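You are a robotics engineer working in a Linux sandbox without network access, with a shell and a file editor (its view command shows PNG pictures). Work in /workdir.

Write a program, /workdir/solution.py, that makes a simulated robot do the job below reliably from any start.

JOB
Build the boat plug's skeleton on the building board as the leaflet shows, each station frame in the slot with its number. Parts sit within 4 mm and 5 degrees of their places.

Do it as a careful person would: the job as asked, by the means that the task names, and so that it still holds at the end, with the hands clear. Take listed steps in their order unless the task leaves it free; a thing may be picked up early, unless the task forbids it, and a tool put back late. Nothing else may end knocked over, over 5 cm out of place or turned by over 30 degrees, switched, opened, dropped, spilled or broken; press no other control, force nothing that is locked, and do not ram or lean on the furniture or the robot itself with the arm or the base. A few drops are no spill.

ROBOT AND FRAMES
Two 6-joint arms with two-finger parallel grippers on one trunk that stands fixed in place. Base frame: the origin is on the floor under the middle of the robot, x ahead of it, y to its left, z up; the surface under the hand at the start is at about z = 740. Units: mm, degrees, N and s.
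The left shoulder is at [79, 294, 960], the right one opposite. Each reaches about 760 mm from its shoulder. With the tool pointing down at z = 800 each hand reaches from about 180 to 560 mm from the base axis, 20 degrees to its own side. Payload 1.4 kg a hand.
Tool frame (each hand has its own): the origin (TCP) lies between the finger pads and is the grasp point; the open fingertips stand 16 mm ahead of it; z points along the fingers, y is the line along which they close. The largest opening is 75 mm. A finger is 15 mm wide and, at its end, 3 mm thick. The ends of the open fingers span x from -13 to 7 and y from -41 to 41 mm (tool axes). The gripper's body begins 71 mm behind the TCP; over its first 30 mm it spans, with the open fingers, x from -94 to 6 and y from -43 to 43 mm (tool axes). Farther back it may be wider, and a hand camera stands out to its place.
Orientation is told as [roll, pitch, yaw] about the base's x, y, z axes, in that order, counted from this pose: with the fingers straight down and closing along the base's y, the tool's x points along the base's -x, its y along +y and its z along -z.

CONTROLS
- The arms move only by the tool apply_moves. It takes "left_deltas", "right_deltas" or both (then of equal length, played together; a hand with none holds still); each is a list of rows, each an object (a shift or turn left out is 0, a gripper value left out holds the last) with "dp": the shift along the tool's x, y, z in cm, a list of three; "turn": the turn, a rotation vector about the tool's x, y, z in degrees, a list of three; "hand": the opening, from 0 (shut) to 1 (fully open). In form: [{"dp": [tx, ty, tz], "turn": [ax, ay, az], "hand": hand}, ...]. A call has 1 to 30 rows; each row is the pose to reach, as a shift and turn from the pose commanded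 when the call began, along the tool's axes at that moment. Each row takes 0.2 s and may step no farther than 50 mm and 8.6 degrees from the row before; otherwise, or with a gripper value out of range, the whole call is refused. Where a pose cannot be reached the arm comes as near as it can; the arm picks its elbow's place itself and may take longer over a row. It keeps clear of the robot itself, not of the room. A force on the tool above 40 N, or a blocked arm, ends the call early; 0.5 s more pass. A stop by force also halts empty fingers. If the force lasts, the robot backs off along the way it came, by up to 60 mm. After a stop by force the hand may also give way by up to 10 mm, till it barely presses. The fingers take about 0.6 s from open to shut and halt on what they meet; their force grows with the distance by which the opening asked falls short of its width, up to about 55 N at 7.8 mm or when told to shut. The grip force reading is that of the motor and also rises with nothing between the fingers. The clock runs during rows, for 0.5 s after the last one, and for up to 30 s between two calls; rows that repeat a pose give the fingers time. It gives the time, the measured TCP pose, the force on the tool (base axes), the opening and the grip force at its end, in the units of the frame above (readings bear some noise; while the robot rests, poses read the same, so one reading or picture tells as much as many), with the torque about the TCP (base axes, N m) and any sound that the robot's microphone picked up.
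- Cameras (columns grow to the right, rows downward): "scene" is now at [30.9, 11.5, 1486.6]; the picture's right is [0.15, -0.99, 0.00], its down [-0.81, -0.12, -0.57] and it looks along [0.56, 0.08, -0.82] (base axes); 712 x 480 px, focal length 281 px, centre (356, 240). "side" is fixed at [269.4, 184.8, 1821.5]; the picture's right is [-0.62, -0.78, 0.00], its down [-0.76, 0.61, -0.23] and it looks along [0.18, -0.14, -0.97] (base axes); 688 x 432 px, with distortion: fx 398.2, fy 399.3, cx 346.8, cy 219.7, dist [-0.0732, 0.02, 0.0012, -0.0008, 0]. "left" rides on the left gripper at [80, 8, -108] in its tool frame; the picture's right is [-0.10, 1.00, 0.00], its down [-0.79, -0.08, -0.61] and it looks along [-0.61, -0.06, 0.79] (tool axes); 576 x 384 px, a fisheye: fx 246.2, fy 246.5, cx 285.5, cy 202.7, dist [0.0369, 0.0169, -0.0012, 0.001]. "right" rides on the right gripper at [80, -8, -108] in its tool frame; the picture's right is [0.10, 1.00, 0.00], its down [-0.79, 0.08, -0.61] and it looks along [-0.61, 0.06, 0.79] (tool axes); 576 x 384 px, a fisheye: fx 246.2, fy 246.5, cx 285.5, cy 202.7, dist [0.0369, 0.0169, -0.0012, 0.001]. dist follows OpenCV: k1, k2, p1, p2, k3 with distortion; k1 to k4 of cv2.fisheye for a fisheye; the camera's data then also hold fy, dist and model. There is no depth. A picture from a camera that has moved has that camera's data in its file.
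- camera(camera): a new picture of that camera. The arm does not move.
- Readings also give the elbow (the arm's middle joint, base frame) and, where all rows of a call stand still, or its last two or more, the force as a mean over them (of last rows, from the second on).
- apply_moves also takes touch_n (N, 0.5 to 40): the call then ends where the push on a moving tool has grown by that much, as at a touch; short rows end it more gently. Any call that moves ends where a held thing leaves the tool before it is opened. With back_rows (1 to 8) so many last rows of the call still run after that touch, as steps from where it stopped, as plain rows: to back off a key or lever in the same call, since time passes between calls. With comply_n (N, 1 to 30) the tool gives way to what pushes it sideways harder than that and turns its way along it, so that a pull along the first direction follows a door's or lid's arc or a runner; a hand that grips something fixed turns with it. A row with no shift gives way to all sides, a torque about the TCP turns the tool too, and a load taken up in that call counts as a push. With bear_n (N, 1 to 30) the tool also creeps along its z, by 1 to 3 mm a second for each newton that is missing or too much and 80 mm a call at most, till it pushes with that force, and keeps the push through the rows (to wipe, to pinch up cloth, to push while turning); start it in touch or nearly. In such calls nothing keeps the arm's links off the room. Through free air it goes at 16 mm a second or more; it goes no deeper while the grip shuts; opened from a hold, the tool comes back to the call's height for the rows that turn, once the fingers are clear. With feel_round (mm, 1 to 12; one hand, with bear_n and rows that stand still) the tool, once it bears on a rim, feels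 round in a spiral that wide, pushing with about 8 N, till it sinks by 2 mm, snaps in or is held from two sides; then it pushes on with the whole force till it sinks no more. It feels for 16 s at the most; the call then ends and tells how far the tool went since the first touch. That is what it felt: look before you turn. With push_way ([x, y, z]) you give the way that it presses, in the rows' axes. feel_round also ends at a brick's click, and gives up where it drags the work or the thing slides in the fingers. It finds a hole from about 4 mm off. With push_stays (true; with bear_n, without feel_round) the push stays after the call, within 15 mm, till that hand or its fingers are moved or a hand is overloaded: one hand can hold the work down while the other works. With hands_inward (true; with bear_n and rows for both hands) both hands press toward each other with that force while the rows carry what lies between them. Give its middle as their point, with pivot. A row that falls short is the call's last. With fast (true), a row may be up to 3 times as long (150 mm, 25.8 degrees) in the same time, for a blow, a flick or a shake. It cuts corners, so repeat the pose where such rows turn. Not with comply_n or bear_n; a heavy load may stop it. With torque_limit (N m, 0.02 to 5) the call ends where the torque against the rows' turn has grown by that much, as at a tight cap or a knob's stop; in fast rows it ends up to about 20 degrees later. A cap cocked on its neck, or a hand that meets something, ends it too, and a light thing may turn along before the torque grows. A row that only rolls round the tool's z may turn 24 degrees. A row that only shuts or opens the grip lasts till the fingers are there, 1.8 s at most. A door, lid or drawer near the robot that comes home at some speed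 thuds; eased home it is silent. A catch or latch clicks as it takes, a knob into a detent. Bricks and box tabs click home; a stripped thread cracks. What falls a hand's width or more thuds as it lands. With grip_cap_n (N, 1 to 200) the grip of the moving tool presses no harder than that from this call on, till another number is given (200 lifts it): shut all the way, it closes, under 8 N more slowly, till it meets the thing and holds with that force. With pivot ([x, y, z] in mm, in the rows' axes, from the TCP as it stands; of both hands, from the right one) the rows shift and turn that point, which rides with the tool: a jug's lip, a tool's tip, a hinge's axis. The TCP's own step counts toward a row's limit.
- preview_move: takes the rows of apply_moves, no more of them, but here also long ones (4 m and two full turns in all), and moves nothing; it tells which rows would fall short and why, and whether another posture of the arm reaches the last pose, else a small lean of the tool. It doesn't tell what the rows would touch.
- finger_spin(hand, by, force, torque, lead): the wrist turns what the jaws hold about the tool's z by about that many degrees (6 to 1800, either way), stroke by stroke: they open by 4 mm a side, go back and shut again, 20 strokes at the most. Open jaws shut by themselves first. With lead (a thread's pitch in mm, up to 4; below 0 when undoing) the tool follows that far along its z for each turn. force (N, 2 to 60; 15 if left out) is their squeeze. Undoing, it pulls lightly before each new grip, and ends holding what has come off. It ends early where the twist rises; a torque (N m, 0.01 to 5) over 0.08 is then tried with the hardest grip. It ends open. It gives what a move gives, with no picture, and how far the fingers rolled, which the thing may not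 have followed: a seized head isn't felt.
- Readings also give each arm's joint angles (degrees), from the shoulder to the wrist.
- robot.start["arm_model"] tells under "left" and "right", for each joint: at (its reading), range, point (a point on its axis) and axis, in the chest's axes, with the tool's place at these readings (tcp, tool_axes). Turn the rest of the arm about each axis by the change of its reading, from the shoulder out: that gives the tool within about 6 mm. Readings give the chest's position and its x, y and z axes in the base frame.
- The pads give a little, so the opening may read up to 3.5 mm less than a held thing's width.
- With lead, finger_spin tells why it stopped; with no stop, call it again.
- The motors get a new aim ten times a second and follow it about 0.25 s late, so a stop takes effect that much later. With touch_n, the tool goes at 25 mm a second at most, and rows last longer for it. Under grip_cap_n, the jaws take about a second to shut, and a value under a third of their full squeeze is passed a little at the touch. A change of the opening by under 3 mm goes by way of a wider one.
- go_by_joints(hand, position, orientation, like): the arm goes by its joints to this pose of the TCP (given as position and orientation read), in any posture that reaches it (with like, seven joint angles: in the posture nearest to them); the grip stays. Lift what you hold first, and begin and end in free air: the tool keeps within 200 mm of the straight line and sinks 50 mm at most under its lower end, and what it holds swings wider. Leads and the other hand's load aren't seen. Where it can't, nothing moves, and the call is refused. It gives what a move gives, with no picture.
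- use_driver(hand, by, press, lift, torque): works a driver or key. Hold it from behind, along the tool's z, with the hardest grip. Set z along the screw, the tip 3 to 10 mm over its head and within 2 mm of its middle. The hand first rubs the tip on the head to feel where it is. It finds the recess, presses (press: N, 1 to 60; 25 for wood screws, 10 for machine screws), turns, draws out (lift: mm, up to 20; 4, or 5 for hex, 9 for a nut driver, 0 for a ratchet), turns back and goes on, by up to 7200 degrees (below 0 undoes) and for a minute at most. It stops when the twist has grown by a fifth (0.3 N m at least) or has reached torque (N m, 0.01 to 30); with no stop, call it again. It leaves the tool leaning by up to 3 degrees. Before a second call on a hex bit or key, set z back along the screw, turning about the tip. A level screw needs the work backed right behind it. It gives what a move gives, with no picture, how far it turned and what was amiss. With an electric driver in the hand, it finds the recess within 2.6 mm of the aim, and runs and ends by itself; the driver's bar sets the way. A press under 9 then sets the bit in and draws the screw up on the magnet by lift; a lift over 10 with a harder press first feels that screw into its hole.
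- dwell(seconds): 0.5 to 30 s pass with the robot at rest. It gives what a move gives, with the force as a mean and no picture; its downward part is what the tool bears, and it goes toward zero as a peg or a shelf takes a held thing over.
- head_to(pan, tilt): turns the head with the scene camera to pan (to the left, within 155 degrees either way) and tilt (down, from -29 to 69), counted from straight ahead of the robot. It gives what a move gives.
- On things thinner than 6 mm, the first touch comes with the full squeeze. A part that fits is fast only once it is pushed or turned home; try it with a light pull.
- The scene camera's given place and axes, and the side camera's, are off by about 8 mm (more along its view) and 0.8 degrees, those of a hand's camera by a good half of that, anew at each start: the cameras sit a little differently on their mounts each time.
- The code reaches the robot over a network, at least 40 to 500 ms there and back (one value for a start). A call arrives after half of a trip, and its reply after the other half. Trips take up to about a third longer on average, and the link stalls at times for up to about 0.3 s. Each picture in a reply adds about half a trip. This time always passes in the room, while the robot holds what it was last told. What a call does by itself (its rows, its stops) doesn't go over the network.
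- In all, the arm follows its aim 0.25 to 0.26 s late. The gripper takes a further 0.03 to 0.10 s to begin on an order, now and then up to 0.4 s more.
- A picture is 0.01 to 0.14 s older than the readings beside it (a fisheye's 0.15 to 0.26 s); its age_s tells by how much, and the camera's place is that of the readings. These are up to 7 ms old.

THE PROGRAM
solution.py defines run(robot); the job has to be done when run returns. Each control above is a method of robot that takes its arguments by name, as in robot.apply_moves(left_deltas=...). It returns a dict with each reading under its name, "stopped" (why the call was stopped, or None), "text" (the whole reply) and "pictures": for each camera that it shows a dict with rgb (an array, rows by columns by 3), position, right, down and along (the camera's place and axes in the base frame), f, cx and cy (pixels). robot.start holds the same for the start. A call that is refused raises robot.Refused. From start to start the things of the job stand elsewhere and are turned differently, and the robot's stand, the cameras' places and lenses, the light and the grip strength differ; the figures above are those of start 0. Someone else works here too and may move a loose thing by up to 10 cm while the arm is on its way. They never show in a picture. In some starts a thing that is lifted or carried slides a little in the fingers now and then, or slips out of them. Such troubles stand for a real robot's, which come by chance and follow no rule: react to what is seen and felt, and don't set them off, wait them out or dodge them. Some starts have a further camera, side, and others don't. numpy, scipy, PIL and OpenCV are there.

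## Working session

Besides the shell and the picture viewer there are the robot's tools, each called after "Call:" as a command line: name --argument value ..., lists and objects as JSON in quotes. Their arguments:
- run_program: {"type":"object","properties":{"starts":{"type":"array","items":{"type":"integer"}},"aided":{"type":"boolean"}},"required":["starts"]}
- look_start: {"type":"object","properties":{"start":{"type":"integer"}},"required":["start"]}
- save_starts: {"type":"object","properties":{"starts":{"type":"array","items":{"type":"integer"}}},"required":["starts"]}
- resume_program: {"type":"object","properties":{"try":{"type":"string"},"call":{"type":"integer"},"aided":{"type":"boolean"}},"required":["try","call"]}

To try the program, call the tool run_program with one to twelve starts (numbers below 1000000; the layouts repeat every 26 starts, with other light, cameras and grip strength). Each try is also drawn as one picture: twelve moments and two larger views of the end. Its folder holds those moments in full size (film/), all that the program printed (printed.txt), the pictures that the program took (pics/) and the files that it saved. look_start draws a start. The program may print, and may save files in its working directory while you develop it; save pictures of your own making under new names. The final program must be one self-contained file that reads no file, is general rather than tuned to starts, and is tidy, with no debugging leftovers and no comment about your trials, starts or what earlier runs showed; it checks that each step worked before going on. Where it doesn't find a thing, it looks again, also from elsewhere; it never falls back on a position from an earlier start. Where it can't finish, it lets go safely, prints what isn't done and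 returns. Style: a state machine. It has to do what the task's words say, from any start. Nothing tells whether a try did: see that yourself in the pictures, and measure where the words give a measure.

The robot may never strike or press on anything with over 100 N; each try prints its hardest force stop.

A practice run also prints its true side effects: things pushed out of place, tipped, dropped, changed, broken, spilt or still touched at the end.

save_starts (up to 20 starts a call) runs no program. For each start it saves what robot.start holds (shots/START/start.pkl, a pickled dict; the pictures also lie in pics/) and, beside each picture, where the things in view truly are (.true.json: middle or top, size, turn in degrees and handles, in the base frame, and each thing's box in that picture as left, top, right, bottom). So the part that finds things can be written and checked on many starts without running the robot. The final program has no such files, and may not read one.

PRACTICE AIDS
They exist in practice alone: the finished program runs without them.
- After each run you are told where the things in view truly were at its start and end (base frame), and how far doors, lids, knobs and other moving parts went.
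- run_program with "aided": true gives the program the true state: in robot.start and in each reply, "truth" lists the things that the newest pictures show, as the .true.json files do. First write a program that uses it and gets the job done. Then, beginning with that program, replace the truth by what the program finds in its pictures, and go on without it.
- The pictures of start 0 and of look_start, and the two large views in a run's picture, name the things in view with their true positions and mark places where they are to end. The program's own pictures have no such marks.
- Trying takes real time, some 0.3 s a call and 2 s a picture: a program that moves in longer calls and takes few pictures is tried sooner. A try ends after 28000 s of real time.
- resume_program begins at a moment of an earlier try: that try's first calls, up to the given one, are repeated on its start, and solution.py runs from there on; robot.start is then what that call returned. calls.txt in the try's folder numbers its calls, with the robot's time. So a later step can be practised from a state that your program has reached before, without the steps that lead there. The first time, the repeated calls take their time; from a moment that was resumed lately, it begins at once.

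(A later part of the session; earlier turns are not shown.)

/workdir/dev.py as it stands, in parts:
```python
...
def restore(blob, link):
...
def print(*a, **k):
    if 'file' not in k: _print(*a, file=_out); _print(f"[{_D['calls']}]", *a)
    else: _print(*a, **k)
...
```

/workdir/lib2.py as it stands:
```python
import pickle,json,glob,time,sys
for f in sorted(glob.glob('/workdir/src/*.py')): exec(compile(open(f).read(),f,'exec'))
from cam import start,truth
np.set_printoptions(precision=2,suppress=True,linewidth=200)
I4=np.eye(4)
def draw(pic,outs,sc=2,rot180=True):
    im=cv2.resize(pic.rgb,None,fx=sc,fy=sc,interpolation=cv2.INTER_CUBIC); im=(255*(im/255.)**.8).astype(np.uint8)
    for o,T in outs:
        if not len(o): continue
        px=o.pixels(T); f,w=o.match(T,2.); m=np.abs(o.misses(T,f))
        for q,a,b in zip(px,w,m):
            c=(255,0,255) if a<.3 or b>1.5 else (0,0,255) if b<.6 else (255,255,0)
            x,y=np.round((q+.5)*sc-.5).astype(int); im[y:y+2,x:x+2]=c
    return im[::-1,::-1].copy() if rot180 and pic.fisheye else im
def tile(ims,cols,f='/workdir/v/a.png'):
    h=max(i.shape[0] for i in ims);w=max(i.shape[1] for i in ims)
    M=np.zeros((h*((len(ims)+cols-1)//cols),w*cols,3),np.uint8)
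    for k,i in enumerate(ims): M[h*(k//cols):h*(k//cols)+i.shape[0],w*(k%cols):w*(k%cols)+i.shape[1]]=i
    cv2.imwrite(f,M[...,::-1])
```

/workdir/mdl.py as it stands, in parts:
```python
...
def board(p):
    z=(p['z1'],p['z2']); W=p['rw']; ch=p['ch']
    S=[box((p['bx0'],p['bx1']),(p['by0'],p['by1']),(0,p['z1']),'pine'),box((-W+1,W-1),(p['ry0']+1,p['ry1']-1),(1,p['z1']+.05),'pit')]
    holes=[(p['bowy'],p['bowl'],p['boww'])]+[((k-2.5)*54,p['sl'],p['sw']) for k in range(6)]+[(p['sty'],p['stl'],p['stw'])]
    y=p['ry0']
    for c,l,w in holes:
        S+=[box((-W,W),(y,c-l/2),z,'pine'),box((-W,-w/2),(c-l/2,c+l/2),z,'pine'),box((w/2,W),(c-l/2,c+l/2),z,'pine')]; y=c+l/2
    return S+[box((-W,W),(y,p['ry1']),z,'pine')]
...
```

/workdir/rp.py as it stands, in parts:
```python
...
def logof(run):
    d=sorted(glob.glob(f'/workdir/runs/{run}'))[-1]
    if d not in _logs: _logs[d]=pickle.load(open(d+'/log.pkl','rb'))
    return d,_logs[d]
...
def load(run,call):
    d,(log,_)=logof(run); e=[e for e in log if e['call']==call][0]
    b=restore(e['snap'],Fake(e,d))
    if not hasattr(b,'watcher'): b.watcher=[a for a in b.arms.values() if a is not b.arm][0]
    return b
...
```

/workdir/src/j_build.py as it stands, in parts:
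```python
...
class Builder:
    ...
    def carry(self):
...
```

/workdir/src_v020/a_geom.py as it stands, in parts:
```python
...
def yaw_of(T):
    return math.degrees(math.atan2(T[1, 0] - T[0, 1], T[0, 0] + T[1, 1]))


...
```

```bash
cd /workdir && cat h9.py && cat xd.py xd1.py && cat dev.py && cat rp.py && ls runs | tail -30 | tr '\n' ' '
```

```text
exec(open('rp.py').read())
import re
for d in sorted(glob.glob('runs/01[789]*')+glob.glob('runs/02[04-9]*')+glob.glob('runs/03*')):
    try: txt=open(d+'/dev.txt').read()
    except: continue
    if 'left the tool' not in txt and 'slipped' not in txt: continue
    log,snaps=pickle.load(open(d+'/log.pkl','rb')); L=txt.splitlines()
    for n,l in enumerate(L):
        if l.startswith('Setback') and ('left the tool' in l or 'slipped' in l):
            prev=[x for x in L[:n] if x.startswith('[')][-1]; c=int(re.match(r'\[(\d+)',prev)[1]); name=' '.join(prev.split()[3:-2])
            key={'frame 1':'first','frame 2':'second','frame 3':'third','frame 4':'fourth','frame 5':'fifth','frame 6':'sixth'}.get(name,name.split()[-1] if 'block' not in name else name)
            a=[t for e in log if e['call']<=c and e['truth'] for t in e['truth'] if key in t['name']][-1:]
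            z=[t for e in log if e['call']>c and e['truth'] for t in e['truth'] if key in t['name']][:1]
            print(d[5:],prev.split()[2],name,l[9:30],[(t['centre'],t['tilt']) for t in a+z])

MOST_SETBACKS = 8
_carry = Builder.carry
def _dropping_carry(self):
    if 'drops' not in _D:
        rng = _D['rng'] = np.random.default_rng(int(abs(sum(self.bench.board[:2, 3])) * 1000) + SEED)
        _D['drops'] = [] if RESUME else list(rng.choice(DROPPABLE, DROP_COUNT, replace=False))
        print('DROPS', _D['drops'])
    plan, arm = self.plan, self.arm
    if plan.part.name in _D['drops']:
        _D['drops'].remove(plan.part.name)
        posture = arm.calibration.joints(shifted(plan.target, UP * (plan.part.depth + 12)) @ arm.hold)[0]
        P = arm.route(posture, self.bench.obstacles(), None)
        k = max(1, int(_D['rng'].uniform(0.2, 0.85) * len(P)))
        if k > 8: arm.play(P[:k - 8])
        P = P[max(k - 8, 0):k + 2]; k = min(k, 8)
        steps = [between(forward(arm.side, arm.aim), T) for T in forward(arm.side, np.array(P))]
        rows = [{"dp": (s[:3] / 10).tolist(), "turn": s[3:].tolist()} for s in steps]
        rows[k - 1]['hand'] = min(1., (arm.width + 6) / 75)
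        self.link.call('apply_moves', **{arm.hand + '_deltas': rows}); arm.aim = P[-1]
        arm.set_opening(0)
        raise Setback(f'DROPPED {plan.part.name} left the tool')
    return _carry(self)
Builder.carry = _dropping_carry
SEED, DROP_COUNT = 0, 3
DROPPABLE = ['bow block', 'stern block', 'frame 1', 'frame 2', 'frame 3', 'frame 4', 'frame 5', 'frame 6', 'stringer', 'keel batten', 'rudder', 'fin']


# ============================ DEV ONLY ============================
import pickle, io, base64, time, zlib
np.set_printoptions(precision=2, suppress=True, linewidth=220)
_D = dict(calls=0, pics=0, t0=time.time(), log=[], builder=None, stop=None, fits=[])
def _globals(b):
    g = {k: v for k, v in globals().items() if isinstance(v, Shape) or (isinstance(v, type) and v.__module__ == Builder.__module__)}
    g.update({f'F{k}': f for k, f in enumerate(FRAMES)})
    return g
def snapshot(b):
    names = {id(v): k for k, v in _globals(b).items()}
    names[id(b.link)] = 'link'
    names.update({id(p.grips): f'grips{k}' for k, p in enumerate(b.bench.parts)})
    names.update({id(p.spare_grips): f'spare{k}' for k, p in enumerate(b.bench.parts)})
    class P(pickle.Pickler):
        def persistent_id(s, o): return names.get(id(o))
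    f = io.BytesIO(); P(f).dump(b); return f.getvalue()
def restore(blob, link):
    g = _globals(None); g['link'] = link
    fresh = make_parts()
    g.update({f'grips{k}': p.grips for k, p in enumerate(fresh)})
    g.update({f'spare{k}': p.spare_grips for k, p in enumerate(fresh)})
    class U(pickle.Unpickler):
        def persistent_load(s, k): return g[k]
    b = U(io.BytesIO(blob)).load()
    for p, q in zip(b.bench.parts, fresh):
        p.colour = q.colour
        for k, v in vars(q).items():
            if not hasattr(p, k): setattr(p, k, copy.copy(v) if isinstance(v, list) else v)
    for k, v in dict(leads=[], reviewed=True).items():
        if not hasattr(b, k): setattr(b, k, v)
    for st in b.bench.steps:
        if isinstance(st.base, Part): st.base = b.bench.steps[10]
    for a in b.arms.values():
        if not hasattr(a, 'grip'): a.grip = b.plan.grip if b.plan else None
    if link is not None: link.arms = list(b.arms.values())
    return b
_out = io.StringIO()
def say(*a): print("   ", *a, file=_out)
_print = print
def print(*a, **k):
    if 'file' not in k: _print(*a, file=_out); _print(f"[{_D['calls']}]", *a)
    else: _print(*a, **k)
_call = Link.call
def call(self, control, **k):
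    try: r = _call(self, control, **k)
    except Setback as e:
        _D['calls'] += 'refused' not in str(e); say('STOPPED', e); raise
    _D['calls'] += 1
    if control == 'camera':
        _D['pics'] += 1
        d = r['pictures'][k['camera']]
        _D['log'].append(dict(call=_D['calls'], cam=k['camera'], pic={a: b for a, b in d.items() if a != 'rgb'}, read={a: b for a, b in self.readings.items() if a not in ('pictures', 'text', 'arm_model')}, truth=r.get('truth'), snap=snapshot(_D['builder']) if _D['builder'] else None))
        cv2.imwrite(f"p{_D['calls']:04d}.png", np.asarray(d['rgb'])[..., ::-1])
    return r
Link.call = call
_settle = Arm.settle
def settle(self, postures, *a, **k):
    _settle(self, postures, *a, **k)
    say('settle', self.hand, 'dq', self.posture - postures[-1], 'd', self.tool[:3, 3] - self.calibration.tool(postures[-1])[:3, 3], 'F', self.link.readings[self.hand + '_ft_force'])
Arm.settle = settle
def _wrap(cls, name, after):
    f = getattr(cls, name)
    def w(self, *a, **k):
        n = len(_D['fits']); r = f(self, *a, **k); after(self, a, r, _D['fits'][n:]); return r
    w.__name__ = name
    setattr(cls, name, w)
_fit = Fit.__init__
def fit_init(self, *a, **k):
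    _fit(self, *a, **k); _D['fits'].append((self.score, self.count, self.step, np.sqrt(np.diag(self.cov))))
Fit.__init__ = fit_init
def _fs(F, n=2): return ' | '.join(f'{s:.2f}/{c} {st} sd{sd}' for s, c, st, sd in F[:n])
_wrap(HandView, 'sight_board', lambda s, a, r, F: say(f"p{_D['calls']} board", _fs(F)))
_wrap(HandView, 'sight_fingers', lambda s, a, r, F: say(f"p{_D['calls']} fingers", _fs(F)))
_wrap(HandView, 'sight_load', lambda s, a, r, F: say(f"p{_D['calls']} load", _fs(F)))
_wrap(HandView, 'confirm', lambda s, a, r, F: say(f"p{_D['calls']} confirm", a[0].name, _fs(F)))
_wrap(HandView, 'read_rack', lambda s, a, r, F: say(f"p{_D['calls']} rack", r, np.array([f[0] for f in F[1 + len(F) // 2:]]).reshape(3, -1).tolist().__repr__()[:0], np.array([f[0] for f in F[1 + len(F) // 2:]]).reshape(3, -1).round(2).tolist()))
_wrap(View, 'find', lambda s, a, r, F: say(f"p{_D['calls']} find missing", [p.name for p in r], [round(f[0], 2) for f in F][:30]))
_wrap(HandView, 'sight_seated', lambda s, a, r, F: say(f"p{_D['calls']} seated", a[0].name, _fs(F)))
_wrap(Builder, 'look_at_seat', lambda s, a, r, F: say('>>>> at', between(r[1], r[0]), 'F', s.link.readings[s.arm.hand + '_ft_force']))
def _true_board(bench):
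    x, y = bench.board[:2, 3]
    return np.array([440 + 50 * round((x - 440) / 50), 50 * round(y / 50), 740.])
def _true_of(bench, link, part, T, tr):
    W = bench.board; c = carry(inv(W) @ T, part.shape.middle)
    f5 = _D.setdefault('W', _true_board(bench))
    t = min(tr, key=lambda t: np.linalg.norm(t['centre'] - f5 - c))
    return f"TRUTH {t['name'][:8]} est-true {(c - (t['centre'] - f5)).round(1)} tilt {t['tilt']} {tilt_of(T):.1f} yaw {(yaw_of(inv(W) @ T) - t['yaw'] - 90 + 90) % 180 - 90:.1f}"
def _truth(s, a, r, F):
    tr = _D['log'][-1]['truth']
    if tr and s.arm.load: say(_true_of(s.bench, s.arm.link, s.arm.load, s.camera @ s.arm.held, tr), 'w', s.arm.width)
_wrap(HandView, 'sight_load', _truth)
def _truth2(s, a, r, F):
    tr = _D['log'][-1]['truth']
    say(f"p{_D['calls']} side", _fs(F), _true_of(s.bench, s.arm.link, s.neighbour.load, r, tr) if tr and r is not None else '')
_wrap(HandView, 'sight_neighbours_load', _truth2)
_wrap(Arm, 'outlook', lambda s, a, r, F: say('outlook', _desc(s.calibration.tool(r)) if r is not None else None))
_wrap(Builder, 'inspect', lambda s, a, r, F: say('>>>> FINAL', s.plan.part.name, between(s.bench.board @ s.bench.place([t for t in s.bench.steps if t.filled is s.plan.part][0]), s.plan.part.pose)))
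def _desc(T):
    e = Rotation.from_matrix(T[:3, :3] @ DOWN).as_euler('xyz', degrees=True); return f'{T[:3, 3].round().astype(int)}{e.round().astype(int)}'
def _plan(s, a, r, F):
    p = s.plan
    if r == s.approach: say('plan', p.part.name, p.hand, round(p.cost, 1), 'final' if p.final else 'PASS ' + _desc(p.target @ p.next_grip.hold) if p.next_grip else 'RELAY', _desc(p.part.pose @ p.grip.entry), _desc(p.target @ p.grip.hold))
_wrap(Builder, 'choose', _plan)
def _replan(s, a, p, F):
    if p: say('replan', p.hand, round(p.cost, 1), 'final' if p.final else 'PASS' if p.next_grip else 'RELAY', _desc(p.target @ p.grip.hold))
_wrap(Builder, 'replan', _replan)
def _pin(s, a, r, F):
    tr = _D['log'][-1]['truth']
    say('PINPOINT', a[0].name, len(a[2]), len(F), 'best', np.sort(np.array([f[0] for f in F]).reshape(-1, 3, len(a[1]))[:, 2].mean(1))[::-1][:4], None if r is None else (carry(r, a[0].shape.middle), r[2, :3], _true_of(s, None, a[0], r, tr) if tr else ''))
_wrap(Bench, 'pinpoint', _pin)
_wrap(Bench, 'likely_poses', lambda s, a, r, F: say('likely', a[0].name, len(r), [(carry(T, a[0].shape.middle), T[2, :3]) for T in r[:1]]))
class Halt(BaseException): pass
def _state(name):
    f = getattr(Builder, name)
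    def w(self):
        print(f"[{_D['calls']}] t={self.link.readings['t']:.0f} {name} {self.plan.part.name if self.plan else ''} cpu={time.process_time() - _D['cpu']:.0f} real={time.time() - _D['t0']:.0f}", file=_out)
        _D['snaps'][_D['calls'], name] = snapshot(self); _D['fits'].clear()
        if _D['stop'] and _D['stop'](self, name): raise Halt
        return f(self)
    w.__name__ = name
    setattr(Builder, name, w)
def run(robot):
    _D.update(calls=0, pics=0, t0=time.time(), cpu=time.process_time(), log=[], snaps={})
    try:
        if RESUME:
            _D['calls'] = RESUME[0]
            b = restore(zlib.decompress(base64.b64decode(RESUME[2])), Link(robot))
        else: b = Builder(robot)
        _D['builder'] = b
        b.run(getattr(b, RESUME[1]) if RESUME else b.begin)
    except Halt: pass
    finally:
        pickle.dump((_D['log'], _D['snaps']), open('log.pkl', 'wb'))
        open('dev.txt', 'w').write(_out.getvalue())
        print('calls', _D['calls'], 'pics', _D['pics'], 'real', round(time.time() - _D['t0']))
from lib2 import *
import io
_src=open('/workdir/dev.py').read()
exec(_src[_src.index('def _globals'):_src.index('_out = io')])
_logs={}
def logof(run):
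    d=sorted(glob.glob(f'/workdir/runs/{run}'))[-1]
    if d not in _logs: _logs[d]=pickle.load(open(d+'/log.pkl','rb'))
    return d,_logs[d]
class Fake:
    def __init__(s,e,d): s.readings=e['read']; s.e,s.d=e,d
    def picture(s,cam): return Picture(dict(s.e['pic'],rgb=cv2.imread(f"{s.d}/p{s.e['call']:04d}.png")[...,::-1].copy()))
_mp=make_parts; make_parts=functools.lru_cache(None)(_mp)
def load(run,call):
    d,(log,_)=logof(run); e=[e for e in log if e['call']==call][0]
    b=restore(e['snap'],Fake(e,d))
    if not hasattr(b,'watcher'): b.watcher=[a for a in b.arms.values() if a is not b.arm][0]
    return b
def view(run,call):
    b=load(run,call); cam=b.link.e['cam']
    return b,(HeadView(b.bench,b.link) if cam=='scene' else b.view() if cam==b.arm.hand else HandView(b.bench,b.watcher,b.arm))
def calls(run): return [(e['call'],e['cam']) for e in logof(run)[1][0]]
FITS=[]
_fi=Fit.__init__
def _f(self,*a,**k): _fi(self,*a,**k); FITS.append(self)
Fit.__init__=_f
def crop(pic,fit,sc=3,pad=25,outs=None):
    px=fit.outline.pixels(fit.pose); im=draw(pic,outs or [(fit.outline,fit.pose)],sc,False)
    lo=np.maximum(px.min(0)-pad,0)*sc; hi=(px.max(0)+pad)*sc
    im=im[int(lo[1]):int(hi[1]),int(lo[0]):int(hi[0])]
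    return im[::-1,::-1] if pic.fisheye else im
def sd(f): return np.sqrt(np.diag(f.cov))
019_start1 019_start10 019_start13 019_start14 019_start15 019_start16 019_start17 019_start3 019_start5 019_start7 019_start9 020_start17 020_start18 020_start19 020_start3 021_start17 022_start17 023_start17 024_start11 024_start12 024_start2 024_start20 024_start21 024_start22 024_start23 024_start24 024_start25 024_start4 024_start6 024_start8 
```

View /workdir/start0/pics/000_side.png

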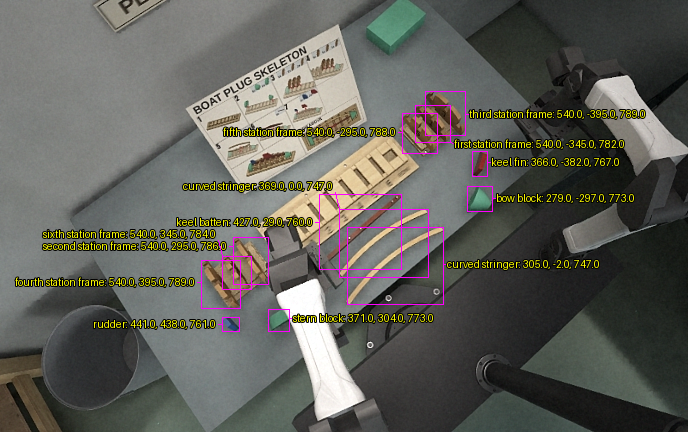

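```bash
cd /workdir && python3 h9.py 2>&1 | cut -c1-200 | grep -v DROPPED | head -30; python3 - <<'E'
exec(open('rp.py').read())
for r in sorted(glob.glob('runs/024*')):
    log,snaps=pickle.load(open(r+'/log.pkl','rb'))
    k=[k for k in snaps if k[1]=='approach'][0]
    b=restore(snaps[k],None).bench
    X=b.board[:3,3]
    print(r[5:],X.round(),(b.area-X[:2]).round().tolist(),[ (carry(p.pose,p.shape.middle)-X)[:2].round().astype(int).tolist() for p in b.parts if not p.slotted and p.pose is not None],[(T[:2,3]-X[:2]).round().astype(int).tolist()+[round(yaw_of(T))] for T in b.racks])
E
```

```text
019_start0 carry frame 3 the right arm stopped [([541.0, -394.0, 847.0], 1), ([608.0, -226.0, 770.0], 68)]
019_start13 grasp keel batten the right arm stopped [([371.0, -67.0, 760.0], 0), ([371.0, -68.0, 760.0], 0)]
019_start3 grasp bow block the right arm stopped [([218.0, -337.0, 773.0], 0), ([212.0, -340.0, 773.0], 0)]
020_start3 carry stern block stopped in row 15 (le [([279.0, 439.0, 817.0], 1), ([272.0, 367.0, 773.0], 0)]
020_start3 carry fin stopped in row 12 (ri [([281.0, -445.0, 810.0], 0), ([309.0, -396.0, 767.0], 0)]
024_start20 carry keel batten stopped in row 1 (rig [([490.0, 49.0, 834.0], 1), ([332.0, 117.0, 746.0], 90)]
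024_start21 carry stern block stopped in row 9 (lef [([396.0, 256.0, 824.0], 0), ([376.0, 268.0, 773.0], 0)]
024_start8 carry bow block stopped in row 8 (rig [([321.0, -243.0, 824.0], 0), ([379.0, -275.0, 761.0], 97)]
024_start11 [496. -46. 740.] [[-261.0, -414.0], [60.0, 436.0]] [[-198, -276], [-186, 366], [-171, 1], [-219, 14], [-112, 43], [-121, 247], [-127, -281]] [[-2, -345, 0], [2, 345, 0]]
024_start12 [539. -69. 740.] [[-264.0, -548.0], [60.0, 439.0]] [[-160, -478], [-135, 369], [-171, 4], [-233, -11], [-106, 20], [-114, 240], [-201, -350]] [[-7, -345, -1], [7, 345, -1]]
024_start2 [486.   9. 740.] [[-259.0, -456.0], [60.0, 492.0]] [[-188, -271], [-186, 279], [-235, 14], [-171, -1], [-105, 7], [-110, 422], [-155, -386]] [[2, -345, 0], [-2, 345, 0]]
024_start20 [497.  46. 740.] [[-260.0, -415.0], [60.0, 555.0]] [[-145, -218], [-174, 317], [-236, 24], [-171, 1], [-112, 32], [88, 485], [-206, -312]] [[-1, -345, 0], [1, 345, 0]]
024_start21 [543.   8. 740.] [[-260.0, -450.0], [60.0, 528.0]] [[-190, -236], [-145, 257], [-221, -9], [-157, -2], [-107, -7], [-91, 458], [-122, -380]] [[1, -345, 0], [-1, 345, 0]]
024_start22 [559.  -9. 740.] [[-262.0, -440.0], [60.0, 534.0]] [[-194, -254], [-163, 464], [-172, 0], [-229, 84], [-117, -63], [-189, 343], [-109, -370]] [[-1, -345, 0], [1, 345, 0]]
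024_start23 [553. -64. 740.] [[-260.0, -504.0], [60.0, 414.0]] [[-211, -434], [-226, 337], [-164, 5], [-239, 2], [-113, 1], [-212, 246], [-113, -335]] [[2, -345, 0], [-2, 345, 0]]
024_start24 [487.  17. 740.] [[-264.0, -470.0], [60.0, 415.0]] [[-213, -399], [-167, 293], [-164, 5], [-224, -42], [-111, -275], [-177, 202], [-154, -400]] [[4, -345, 1], [-4, 345, 1]]
024_start25 [547. -43. 740.] [[-262.0, -462.0], [60.0, 531.0]] [[-147, -221], [-200, 295], [-229, 27], [-165, 29], [-111, 59], [-20, 461], [-191, -392]] [[0, -345, 0], [0, 345, 0]]
024_start4 [501.  16. 740.] [[-260.0, -579.0], [60.0, 416.0]] [[-143, -509], [-233, 302], [-234, 61], [-159, 138], [-100, 8], [-148, 338], [-172, -255]] [[1, -345, 0], [-2, 345, 0]]
024_start6 [505.  45. 740.] [[-260.0, -426.0], [60.0, 523.0]] [[-177, -225], [-166, 453], [-234, 48], [-172, 0], [-119, 48], [-228, 317], [-148, -356]] [[1, -345, 0], [-1, 345, 0]]
024_start8 [492.  -8. 740.] [[-259.0, -433.0], [60.0, 456.0]] [[-168, -243], [-155, 223], [-171, -1], [-231, -17], [-122, 4], [-199, 386], [-147, -363]] [[4, -345, 0], [-3, 345, 1]]
```

```bash
cd /workdir && cat show.sh && grep -nE "^\[|Setback|FINAL|>>>>|PINPOINT|plan " runs/024_start21/dev.txt | awk -F: '{ $1=""; print }' | sed -n '/insert keel/,$p' | cut -c1-210 | sed 's/cpu=.*//' | head -150
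```

```text
#!/bin/bash
# show.sh RUN [from-call]: condensed dev log
d=$(ls -d runs/${1}* | tail -1); echo $d
awk -v f=${2:-0} -v t=${3:-99999} '/^\[/{c=substr($1,2)+0} c>=f&&c<=t' $d/dev.txt | sed -E 's/ sd\[[^]]*\]//g; s/  +/ /g; s/ cpu=[0-9]+//; s/\[ /[/g'
 [562] t=1196 insert keel batten 
     >>>> at [-0.29 -1.84  8.3  -1.89 -0.36  0.1 ] F [0.9, 0.8, 4.6]
     >>>> at [ 1.25  3.18  0.18 -0.03 -0.43 -0.16] F [3.1, 0.9, 6.3]
     >>>> at [ 1.47  2.02  0.51  0.1  -1.22 -0.25] F [1.7, 1.5, 8.0]
     >>>> at [ 0.19 -1.15  2.43  0.86 -1.74  0.3 ] F [1.5, 1.6, 7.5]
 [575] t=1224 align keel batten 
     >>>> at [ -5.71 -10.8   31.34  -0.07  -0.06  -0.22] F [2.7, 1.0, 0.0]
 [578] t=1228 insert keel batten 
     >>>> at [ 0.55 -2.13  6.74 -2.57 -0.58  0.15] F [-4.2, -1.1, 2.7]
     >>>> at [ 1.73  2.67 -0.03 -0.16 -0.32 -0.37] F [-3.4, -0.9, 2.2]
     >>>> at [ 0.19 -0.71  0.3   0.04 -1.    0.39] F [-0.2, 0.3, 4.2]
 [587] t=1246 release keel batten 
 [589] t=1250 inspect keel batten 
     >>>> FINAL keel batten [-0.04 -0.66  0.21 -0.11 -0.    0.08]
 [590] t=1250 survey keel batten 
 [597] t=1263 calibrate keel batten 
 [597] t=1263 read_racks keel batten 
 [597] t=1263 choose keel batten 
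     plan rudder left 4.0 final [455 460 767][  0  10 -60] [543 155 851][ 0 10 90]
 [597] t=1263 approach rudder 
 [600] t=1269 grasp rudder 
 [605] t=1278 carry rudder 
 [607] t=1287 watch rudder 
 [609] t=1295 align rudder 
     >>>> at [-2.56  1.02 26.17  0.28 -0.26 -0.34] F [-0.7, 0.6, -0.4]
 [612] t=1299 insert rudder 
     >>>> at [-0.61 -0.44  0.23 -0.1  -0.47  0.42] F [-1.8, -0.2, 3.7]
 [615] t=1303 release rudder 
 [617] t=1307 inspect rudder 
     >>>> FINAL rudder [-0.61 -0.23 -0.16  0.25  0.61  0.62]
 [618] t=1307 survey rudder 
 [625] t=1321 calibrate rudder 
 [625] t=1321 read_racks rudder 
 [625] t=1321 choose rudder 
     plan fin right 6.7 final [ 420 -377  770][   0   30 -108] [544  -1 869][ -1  29 -90]
 [625] t=1321 approach fin 
 [628] t=1326 grasp fin 
 [633] t=1335 carry fin 
 Setback  DROPPED fin left the tool.
 [635] t=1339 recover fin 
 [637] t=1342 survey  
 [641] t=1347 calibrate  
 [641] t=1347 read_racks  
 [641] t=1347 choose  
 [641] t=1347 search  
 [662] t=1387 choose  
 [662] t=1387 examine  
     PINPOINT fin 17 48 best [0.88 0.62 0.61 0.54] (array([ 426.94, -376.39,  768.65]), array([ 0.01, -0.  ,  1.  ]), 'TRUTH keel fin est-true [-0.1  0.3  1.6] tilt 0 0.5 yaw 0.1')
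 [675] t=1422 choose  
 [675] t=1422 review  
 [677] t=1430 choose  
     plan fin right 6.6 final [ 425 -381  780][   0   30 -109] [545  -1 879][ -1  29 -90]
 [677] t=1430 approach fin 
 [680] t=1437 grasp fin 
 [685] t=1446 carry fin 
 [687] t=1452 watch fin 
 [689] t=1459 align fin 
     >>>> at [-3.05 -0.04 24.97 -0.99  1.51  0.66] F [-0.6, -0.9, -0.5]
 [692] t=1463 insert fin 
     >>>> at [ 0.37 -2.33  0.23  0.41  0.38 -0.05] F [-1.8, -1.8, 6.6]
     >>>> at [ 0.78  0.52 -0.16 -0.07 -0.9   0.43] F [2.5, -1.4, 6.4]
 [698] t=1473 release fin 
 [700] t=1477 inspect fin 
 Setback  the fin does not seem to sit right.
 [708] t=1488 recover fin 
 [710] t=1492 survey  
 [714] t=1498 calibrate  
 [714] t=1498 read_racks  
 [714] t=1498 choose  
 [714] t=1498 examine  
 Setback  the fin is not to be made out.
 [714] t=1498 recover  
 [714] t=1498 survey  
 [715] t=1498 calibrate  
 [715] t=1498 read_racks  
 [715] t=1498 choose  
 [715] t=1498 search  
 [736] t=1538 choose  
 [736] t=1538 examine  
     PINPOINT fin 17 144 best [0.41 0.41 0.41 0.39] None
 Setback  the fin is not to be made out.
 [748] t=1571 recover  
 [750] t=1582 survey  
 [754] t=1588 calibrate  
 [754] t=1588 read_racks  
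 [754] t=1588 choose  
 [754] t=1588 search  
 [775] t=1628 choose  
 [775] t=1628 examine  
     PINPOINT fin 11 144 best [0.44 0.44 0.43 0.37] None
 Setback  the fin is not to be made out.
 [787] t=1661 recover  
 [789] t=1671 survey  
 [793] t=1678 calibrate  
 [793] t=1678 read_racks  
 [793] t=1678 choose  
 [793] t=1678 search  
 [814] t=1717 choose  
 [814] t=1717 examine  
     PINPOINT fin 17 144 best [0.58 0.58 0.57 0.57] (array([545.2 ,  14.74, 857.93]), array([-0.01,  1.  ,  0.  ]), 'TRUTH keel fin est-true [ 0.9  8.2 -9.1] tilt 0 89.9 yaw -0.4')
 [825] t=1749 choose  
 [825] t=1749 review  
 [834] t=1774 choose  
     plan fin right 31.6 RELAY [545  13 876][  1 -50  90] [ 314 -358  769][   0   40 -120]
 [834] t=1774 approach fin 
 [837] t=1780 grasp fin 
 [842] t=1790 carry fin 
 [845] t=1801 set_down fin 
 [848] t=1807 release fin 
 [850] t=1810 choose fin 
     plan fin right 7.7 final [ 333 -321  780][ 0 30 60] [544 -13 879][  0  30 -90]
 [850] t=1810 approach fin 
 Setback  the fin is not where it was.
 [854] t=1820 recover fin 
 [856] t=1823 survey  
 [859] t=1829 finish  
```

```bash
cd /workdir && ./show.sh 024_start21 685 710 | cut -c1-220; python3 - <<'E'
exec(open('rp.py').read())
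d,(log,_)=logof('024_start21')
last=None
for e in log:
    if e['call']>585 and e['truth']:
        t={t['name'][:8]:(t['centre'],t['tilt'],t['yaw']) for t in e['truth'] if any(k in t['name'] for k in ('batten','fin','rudder'))}
        if t!=last and (e['call']<720 or e['call']>830): print(e['call'],e['cam'],t)
        last=t
E
```

```text
runs/024_start21
[685] t=1446 carry fin real=1889
[687] t=1452 watch fin real=1896
 outlook [460 126 876][-16 -21 40]
[689] t=1459 align fin real=1903
 p690 board 0.78/563 [1.67 0.55 0.69 0.09 -0.24 -0.02]
 p690 load 0.75/103 [-0.01 0.04 0.08 -0. 0.01 0.11]
 TRUTH keel fin est-true [1.4 0.1 0.8] tilt 1 1.4 yaw -0.3 w 11.0
 p691 board 0.76/943 [0.33 -0.13 0.28 -0.03 -0.04 0.04]
 p691 side 0.78/108 [-0.21 -0.97 -0.88 -0.51 0.05 -0.02] TRUTH keel fin est-true [1.2 -0.6 -0. ] tilt 1 1.7 yaw -0.3
 p691 seated keel batten 0.76/223 [-0.21 -0.27 0.02 -0.06 -0.15 0.03]
 >>>> at [-3.05 -0.04 24.97 -0.99 1.51 0.66] F [-0.6, -0.9, -0.5]
 settle right dq [0.02 -0.13 0.66 -0.16 0.09 0.05] d [-1.75 -0.67 -2.41] F [-1.4, -0.3, -1.1]
[692] t=1463 insert fin real=1912
 p694 board 0.79/596 [-1.35 1.78 -1.72 -0.42 0.44 0.25]
 p694 load 0.60/102 [0.25 0.18 0. -0.06 0.01 0.09]
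 TRUTH keel fin est-true [0.2 -0.6 -0.8] tilt 1 1.4 yaw 0.0 w 11.0
 p695 board 0.77/935 [0.18 0.51 -0.17 0.05 -0.02 0.05]
 p695 side 0.78/68 [-0.07 -2.93 0.37 -0.97 0.14 -0.03] TRUTH keel fin est-true [0.2 -3.1 -0.5] tilt 1 0.5 yaw 0.0
 p695 seated keel batten 0.64/220 [-0.1 -0.41 0.29 0.02 -0.23 0.06]
 >>>> at [0.37 -2.33 0.23 0.41 0.38 -0.05] F [-1.8, -1.8, 6.6]
 p697 board 0.79/570 [-1.32 2.38 -0.95 -0.11 0.46 0.19]
 p697 load 0.48/105 [-0.16 0.02 0.02 0. 0.03 -0.05]
 TRUTH keel fin est-true [-0.1 -2.4 -0.6] tilt 1 0.5 yaw 0.3 w 11.0
 p698 board 0.74/920 [0.19 -0.15 0.21 -0.02 -0.04 -0. ]
 p698 side 0.79/72 [0.12 -0.2 -0.13 0.08 -0.01 0.1 ] TRUTH keel fin est-true [0.1 -2.6 -0.7] tilt 1 0.5 yaw 0.4
 p698 seated keel batten 0.64/230 [0.31 1.52 0.48 0.11 0.42 -0.04]
 >>>> at [0.78 0.52 -0.16 -0.07 -0.9 0.43] F [2.5, -1.4, 6.4]
[698] t=1473 release fin real=1935
[700] t=1477 inspect fin real=1938
 p701 board 0.75/922 [0.08 -0.13 0.05 -0.01 -0.02 -0.01]
 p701 seated fin 0.83/86 [0.39 2.78 -0.2 -0.08 0.13 0.51]
 p706 board 0.78/529 [-0.45 2.12 0.93 0.22 -0.02 0.15]
 p706 seated fin 0.85/97 [0.63 2.99 0.87 -0.3 -0.09 0.22]
 p708 board 0.81/463 [-0.44 -0.02 -0.42 -0.04 0.05 0.04]
 p708 seated fin 0.73/33 [0.34 2.18 0.2 -1.05 0.9 0.15]
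Setback: the fin does not seem to sit right.
[708] t=1488 recover fin real=1950
[710] t=1492 survey real=1952
 p714 find missing [] [0.95, 0.66]
586 right {'keel fin': ([418.0, -380.0, 767.0], 0, -108.0), 'rudder': ([450.0, 457.0, 761.0], 0, 121.0), 'keel bat': ([540.0, 0.0, 831.0], 1, -90.0)}
590 left {'keel fin': ([418.0, -380.0, 767.0], 0, -108.0), 'rudder': ([450.0, 457.0, 761.0], 0, 121.0), 'keel bat': ([540.0, 1.0, 831.0], 0, -90.0)}
605 left {'keel fin': ([418.0, -380.0, 767.0], 0, -108.0), 'rudder': ([450.0, 457.0, 804.0], 0, 121.0), 'keel bat': ([540.0, 1.0, 831.0], 0, -90.0)}
610 left {'keel fin': ([418.0, -380.0, 767.0], 0, -108.0), 'rudder': ([537.0, 145.0, 872.0], 0, -91.0), 'keel bat': ([540.0, 1.0, 831.0], 0, -90.0)}
614 left {'keel fin': ([418.0, -380.0, 767.0], 0, -108.0), 'rudder': ([539.0, 144.0, 846.0], 1, -90.0), 'keel bat': ([540.0, 0.0, 833.0], 1, -90.0)}
618 right {'keel fin': ([418.0, -380.0, 767.0], 0, -108.0), 'rudder': ([539.0, 143.0, 846.0], 0, -90.0), 'keel bat': ([540.0, 0.0, 831.0], 0, -90.0)}
633 right {'keel fin': ([417.0, -380.0, 820.0], 0, -108.0), 'rudder': ([539.0, 143.0, 846.0], 0, -90.0), 'keel bat': ([540.0, 0.0, 831.0], 0, -90.0)}
641 scene {'keel fin': ([423.0, -384.0, 767.0], 0, -109.0), 'rudder': ([539.0, 143.0, 846.0], 0, -90.0), 'keel bat': ([540.0, 0.0, 831.0], 0, -90.0)}
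685 right {'keel fin': ([422.0, -383.0, 810.0], 0, -109.0), 'rudder': ([539.0, 143.0, 846.0], 0, -90.0), 'keel bat': ([540.0, 0.0, 831.0], 0, -90.0)}
690 right {'keel fin': ([536.0, -4.0, 891.0], 1, -89.0), 'rudder': ([539.0, 143.0, 846.0], 0, -90.0), 'keel bat': ([540.0, 0.0, 831.0], 0, -90.0)}
694 right {'keel fin': ([540.0, -5.0, 867.0], 1, -90.0), 'rudder': ([540.0, 144.0, 846.0], 0, -90.0), 'keel bat': ([540.0, 1.0, 831.0], 0, -90.0)}
697 right {'keel fin': ([541.0, -1.0, 867.0], 1, -90.0), 'rudder': ([541.0, 147.0, 846.0], 0, -90.0), 'keel bat': ([541.0, 4.0, 831.0], 0, -90.0)}
701 left {'keel fin': ([541.0, -1.0, 867.0], 0, -90.0), 'rudder': ([541.0, 147.0, 846.0], 0, -90.0), 'keel bat': ([541.0, 3.0, 831.0], 0, -90.0)}
842 right {'keel fin': ([541.0, -1.0, 913.0], 2, -90.0), 'rudder': ([541.0, 147.0, 846.0], 0, -90.0), 'keel bat': ([541.0, 4.0, 831.0], 0, -90.0)}
846 right {'keel fin': ([311.0, -361.0, 791.0], 73, 62.0), 'rudder': ([541.0, 147.0, 846.0], 0, -90.0), 'keel bat': ([541.0, 4.0, 831.0], 0, -90.0)}
854 right {'keel fin': ([308.0, -364.0, 776.0], 90, -118.0), 'rudder': ([541.0, 147.0, 846.0], 0, -90.0), 'keel bat': ([541.0, 4.0, 831.0], 0, -90.0)}
```

```bash
cd /workdir && cat src/d_see.py
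```

```text
# ---------------------------------------------------------------------------
# Pictures, and the fitting of shapes to their edges
# ---------------------------------------------------------------------------

TONES = np.array([[1, 1, 1], [1.5, 0, -1.5], [-1, 2, -1]]).T / [3, 2, 2]


class Picture:
    """A picture with its lens; `tones` holds log brightness and two log colour ratios."""

    def __init__(self, data):
        self.rgb = np.asarray(data["rgb"])
        self.focal = np.array([data["f"], data.get("fy", data["f"])])
        self.centre = np.array([data["cx"], data["cy"]]) - 0.5
        self.fisheye = data.get("model") == "fisheye"
        self.dist = np.array(data.get("dist", np.zeros(5)), float)
        u, _, v = np.linalg.svd(np.array([data["right"], data["down"], data["along"]]).T)
        self.told = pose(data["position"], u @ v)
        self.tones = (np.log(self.rgb + 12.0) @ TONES).astype(np.float32)
        self.soft = cv2.GaussianBlur(self.rgb.astype(np.float32), (0, 0), 0.6)
        self.slopes = {}

    def project(self, points):
        x, y, z = np.moveaxis(points, -1, 0)
        k = self.dist
        if self.fisheye:
            r = np.hypot(x, y) + 1e-9
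            angle = np.arctan2(r, z)
            a = np.minimum(angle ** 2, 2.5)
            gain = angle * (1 + a * (k[0] + a * (k[1] + a * (k[2] + a * k[3])))) / r
            u, v = x * gain, y * gain
        else:
            u, v = x / np.maximum(z, 1e-3), y / np.maximum(z, 1e-3)
            a = np.minimum(u * u + v * v, 2.5)
            gain = 1 + a * (k[0] + a * (k[1] + a * k[4]))
            u, v = (u * gain + 2 * k[2] * u * v + k[3] * (a + 2 * u * u),
                    v * gain + k[2] * (a + 2 * v * v) + 2 * k[3] * u * v)
        return np.stack([u, v], -1) * self.focal + self.centre

    def rays(self, pixels):
        flat = (np.asarray(pixels, float) - self.centre) / self.focal
        aim = flat.copy()
        for _ in range(8):
            if self.fisheye:
                angle = np.linalg.norm(aim, axis=-1, keepdims=True) + 1e-9
                rays = np.concatenate([aim * np.sin(angle) / angle, np.cos(angle)], -1)
            else:
                rays = unit(np.concatenate([aim, np.ones_like(aim[..., :1])], -1))
            aim += flat - (self.project(rays) - self.centre) / self.focal
        return rays

    def shows(self, points, margin=6):
        pixels = self.project(points)
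        inside = ((pixels > margin) & (pixels < np.array(self.rgb.shape[1::-1]) - margin)).all(-1)
        return inside & (unit(points)[..., 2] > (0.46 if self.fisheye else 0.3))

    def slope(self, pixels, normals, blur):
        """The change of the tones along the normals, at pixels of shape (points, places, 2)."""
        if blur not in self.slopes:
            soft = cv2.GaussianBlur(self.tones, (0, 0), blur)
            gain = 2.5 * math.hypot(blur, 0.9) / 8
            self.slopes[blur] = [cv2.Sobel(soft, -1, i, 1 - i, scale=gain) for i in (1, 0)]
        grid = pixels.astype(np.float32)
        gx, gy = (cv2.remap(g, grid, None, cv2.INTER_LINEAR) for g in self.slopes[blur])
        return gx * normals[:, None, :1] + gy * normals[:, None, 1:]

    def edge_offset(self, pixels, normals):
        """How far along the normals the colour changes fastest, for edges within a pixel or so."""
        offsets = np.arange(-2.0, 2.1, 0.5)
        grid = (pixels[:, None] + offsets[:, None] * normals[:, None]).astype(np.float32)
        values = cv2.remap(self.soft, grid, None, cv2.INTER_CUBIC)
        change = values[:, 2:] - values[:, :-2]
        change = (change * change[:, 3:4]).sum(-1)
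        best = change[:, 1:-1].argmax(1) + 1
        before, here, after = (change[np.arange(len(best)), best + k] for k in (-1, 0, 1))
        fine = 0.25 * (after - before) / np.maximum(2 * here - before - after, 1e-6)
        return offsets[best + 1] + np.clip(fine, -0.25, 0.25)


def cast(rays, scene, up):
    """Depth and expected tones along rays; the scene lists (shape, pose in the camera)."""
    depth = np.full(len(rays), 1e6)
    tones = np.tile(np.log(COLOURS["table"]) @ TONES, (len(rays), 1))
    for shape, T in scene:
        V = carry(T, shape.vertices)
        centre = carry(T, shape.middle)
        radius, distance = np.linalg.norm(shape.high - shape.middle), np.linalg.norm(centre)
        spread = math.sqrt(1 - (radius / distance) ** 2) if distance > radius else -1
        near = np.flatnonzero(rays @ centre / distance >= spread)
        a, b, c = (V[shape.triangles[:, k]] for k in range(3))
        normal = np.cross(b - a, c - a)
        height = (normal * a).sum(1)
        front = np.flatnonzero(height < -1e-6)
        if not len(near) or not len(front):
            continue
        hit = np.ones((len(near), len(front)), bool)
        for u, v in ((a, b), (b, c), (c, a)):
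            hit &= rays[near].astype(np.float32) @ np.cross(u[front], v[front]).T.astype(np.float32) <= 0
        ray, triangle = np.nonzero(hit)
        ray, triangle = near[ray], front[triangle]
        far = height[triangle] / np.minimum((rays[ray] * normal[triangle]).sum(1), -1e-9)
        np.minimum.at(depth, ray, far)
        first = far <= depth[ray]
        face = shape.triangles[triangle[first], 3]
        light = 0.55 + 0.45 * np.clip(shape.normals[face] @ (up @ T[:3, :3]), -0.3, 1)
        tones[ray[first]] = (shape.colours[face] + np.log(light)[:, None]) @ TONES
    return depth, tones


class Outline:
    """Points on the edges of some bodies that a picture should show, with the step in tone there.

    `bodies` lists (shape, pose) in the frame whose pose in the camera is T; `others` lists
    (shape, pose in the camera) of what else may stand before or behind them.
    """

    def __init__(self, picture, bodies, T, others, up, spacing=3.0):
        points, tangents, self.source = [], [], []
        for n, (shape, B) in enumerate(bodies):
            M = T @ B
            facing = ((shape.anchors - inv(M)[:3, 3]) * shape.normals).sum(1) < 0
            one, two = facing[shape.edges[:, 2]], facing[shape.edges[:, 3]]
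            ends = shape.edges[(one != two) | (shape.sharp & one), :2]
            a, b = (carry(M, shape.vertices[ends[:, k]]) for k in (0, 1))
            length = np.linalg.norm(unit(a) - unit(b), axis=1) * picture.focal[0]
            count = np.diff(np.round(np.r_[0, np.cumsum(length / spacing)])).astype(int)
            edge = np.repeat(np.arange(len(ends)), count)
            share = (np.arange(len(edge)) - (np.cumsum(count) - count)[edge] + 0.5) / count[edge]
            points.append(a[edge] + (b - a)[edge] * share[:, None])
            tangents.append(unit(b - a)[edge])
            self.source.append(np.c_[np.full(len(edge), n), ends[edge], share])
        P, tangent, source = map(np.concatenate, (points, tangents, self.source))
        keep = picture.shows(P)
        P, tangent, source = P[keep], tangent[keep], source[keep]
        ray = unit(P)
        side = unit(np.cross(tangent, ray))
        offsets = np.array([-1.7, -0.08, 0.08, 1.7])[:, None, None] / picture.focal[0]
        scene = [(shape, T @ B) for shape, B in bodies] + list(others)
        depth, tones = cast(unit(ray + offsets * side).reshape(-1, 3), scene, up)
        depth, tones = depth.reshape(4, -1), tones.reshape(4, -1, 3)
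        step = tones[2] - tones[1]
        size = np.linalg.norm(step, axis=1)
        blend = np.maximum(np.linalg.norm(tones[0] - tones[1], axis=1),
                           np.linalg.norm(tones[3] - tones[2], axis=1))
        keep = (depth[1:3].min(0) > np.linalg.norm(P, axis=1) - 1.2) & (size > 0.16) & (blend < 0.4 * size)
        P, tangent, side = P[keep], tangent[keep], side[keep]
        pixels = picture.project(P)
        along = unit(picture.project(P + 0.1 * tangent) - pixels)
        across = picture.project(P + 0.1 * side) - pixels
        self.normals = unit(across - along * (across * along).sum(1, keepdims=True))
        self.points, self.step, self.source = carry(inv(T), P), step[keep], source[keep]
        self.picture = picture

    def __len__(self):
        return len(self.points)

    def thinned(self, count):
        few, stride = copy.copy(self), 1 + len(self) // count
        few.points, few.normals, few.step = self.points[::stride], self.normals[::stride], self.step[::stride]
        return few

    def pixels(self, T):
        return self.picture.project(carry(T, self.points))

    def response(self, pixels, blur):
        """How well the picture at these pixels looks like each point's edge, from 0 to 1."""
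        slope = self.picture.slope(pixels, self.normals, blur)
        tint = np.linalg.norm(self.step[:, 1:], axis=1)[:, None]
        colour = (slope[..., 1:] * unit(self.step[:, None, 1:])).sum(-1)
        bright = slope[..., 0] * np.sign(self.step[:, None, 0])
        tinted = np.maximum(colour, 0)
        tinted = tinted + np.minimum(np.abs(bright), 2 * tinted)
        strength = np.where(tint > 0.15, tinted / (0.2 + tint), np.maximum(bright, -0.5 * bright) / 0.3)
        return strength / (strength + 0.5)

    def match(self, T, reach):
        """For each point the best edge within reach: its place along the normal, and a weight."""
        pixels = self.pixels(T)
        offsets = np.arange(-reach - 1, reach + 1.01, 0.5)
        seen = self.response(pixels[:, None] + offsets[:, None] * self.normals[:, None], 0.6)
        before, here, after = seen[:, :-2], seen[:, 1:-1], seen[:, 2:]
        peaks = np.where((here >= before) & (here > after), here, 0)
        best = (peaks * np.exp(-0.5 * (offsets[1:-1] / reach) ** 2)).argmax(1)
        weight = np.clip((peaks[np.arange(len(best)), best] - 0.2) / 0.3, 0, 1)
        coarse = pixels + offsets[1:-1][best, None] * self.normals
        return (coarse * self.normals).sum(1) + self.picture.edge_offset(coarse, self.normals), weight

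    def misses(self, T, found):
        return (self.pixels(T) * self.normals).sum(1) - found


class Fit:
    """The pose in the camera that best lays some bodies' edges on a picture.

    The search starts from `guess`, whose uncertainty along its own axes is `spread` (6 x 6).
    It leaves `pose`, `step` (from the guess), `cov`, `count` (edge points in view) and `score`
    (the share of them that lie on a fitting edge).
    """

    def __init__(self, picture, bodies, guess, spread, others, up, spacing=3.0):
        self.guess, self.stiffness = guess, np.linalg.inv(spread)
        self.pose, self.step, self.cov, self.score = guess, np.zeros(6), spread, 0.0
        outline = Outline(picture, bodies, guess, others, up, spacing)
        self.outline, self.count = outline, len(outline)
        if self.count < 8:
            return
        motion = self.motion(outline, self.step)
        wander = math.sqrt(np.einsum("nai,ij,naj->", motion, spread, motion) / (2 * self.count))
        starts = [self.step] + (self.search(outline, motion, spread, wander) if wander > 1.2 else [])
        results = []
        for step in starts:
            for reach in (6, 4, 3) if wander > 3 else (3,):
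                step = self.improve(outline, step, reach)[0]
            if any(np.abs(motion @ (step - r[1])).mean() < 0.4 for r in results):
                continue
            fresh = Outline(picture, bodies, nudged(guess, step), others, up, spacing)
            if len(fresh) < 8:
                continue
            for reach in (2.5, 2, 1.5):
                step, cov, score = self.improve(fresh, step, reach)
            results.append((score - 0.004 * step @ self.stiffness @ step, step, cov, score, fresh))
        if results:
            _, self.step, self.cov, self.score, self.outline = max(results, key=lambda r: r[0])
            self.pose, self.count = nudged(guess, self.step), len(self.outline)

    def motion(self, outline, step):
        """How each point's pixel moves with each of the step's six parts."""
        here = outline.pixels(nudged(self.guess, step))
        return np.stack([outline.pixels(nudged(self.guess, step + 0.01 * e)) - here
                         for e in np.eye(6)], -1) / 0.01

    def search(self, outline, motion, spread, wander):
        """Steps to start from: the best shifts across the picture of some likely poses."""
        mean = motion.mean(0)
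        gain = spread @ mean.T @ np.linalg.inv(mean @ spread @ mean.T + 0.01 * np.eye(2))
        rest = spread - gain @ mean @ spread
        values, vectors = np.linalg.eigh(rest)
        root = vectors * np.sqrt(np.maximum(values, 0))
        _, sizes, ways = np.linalg.svd((motion @ root).reshape(-1, 6), full_matrices=False)
        sizes /= math.sqrt(len(motion))
        levels = [np.linspace(-2, 2, 2 * min(int(s / 1.2), n) + 1) * (s >= 1.2)
                  for s, n in zip(sizes, (3, 2, 1))]
        radius = min(3 * wander, 60)
        line = np.linspace(-radius, radius, 2 * int(radius / (3.0 if wander > 5 else 1.5)) + 1)
        shifts = np.stack(np.meshgrid(line, line), -1).reshape(-1, 2)
        few = outline.thinned(150)
        tried = []
        for level in itertools.product(*levels):
            step = root @ ways[:3].T @ level
            pixels = few.pixels(nudged(self.guess, step))
            seen = few.response(pixels[:, None] + shifts, 1.8 if wander > 5 else 1.0).mean(0)
            seen -= 0.004 * ((shifts ** 2).sum(1) / wander ** 2 + np.dot(level, level))
            tried.append((seen.max(), step, pixels + shifts[seen.argmax()]))
        starts = []
        for _, step, target in sorted(tried, key=lambda t: -t[0])[:3]:
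            for _ in range(2):
                J = self.motion(few, step).reshape(-1, 6)
                miss = (few.pixels(nudged(self.guess, step)) - target).ravel()
                step = step - np.linalg.solve(J.T @ J / 25 + self.stiffness,
                                              J.T @ miss / 25 + self.stiffness @ step)
            starts.append(step)
        return starts

    def improve(self, outline, step, reach):
        found, weight = outline.match(nudged(self.guess, step), reach)
        J = (self.motion(outline, step) * outline.normals[..., None]).sum(1)
        noise = 0.25 * max(1.0, len(outline) / 70)
        for _ in range(3):
            miss = outline.misses(nudged(self.guess, step), found)
            trust = weight / (1 + (miss / (0.45 * reach)) ** 2) ** 2 / noise
            H = J.T @ (J * trust[:, None]) + self.stiffness
            step = step - np.linalg.solve(H, J.T @ (trust * miss) + self.stiffness @ step)
        return step, np.linalg.inv(H), float(np.mean(weight * np.exp(-0.5 * (miss / 0.8) ** 2)))

    def backing(self, way):
        """The share found of the edges that would tell of a step this way; 1 if there are none."""
        here = self.outline.pixels(self.pose)
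        found, weight = self.outline.match(self.pose, 1.5)
        agreed = weight * np.exp(-0.5 * self.outline.misses(self.pose, found) ** 2)
        telling = ((self.outline.pixels(nudged(self.pose, way)) - here) * self.outline.normals).sum(1) ** 2
        return (telling @ agreed + 0.03) / (telling.sum() + 0.03)


def spread_of(*deviations):
    return np.diag(np.square(deviations, dtype=float))
```

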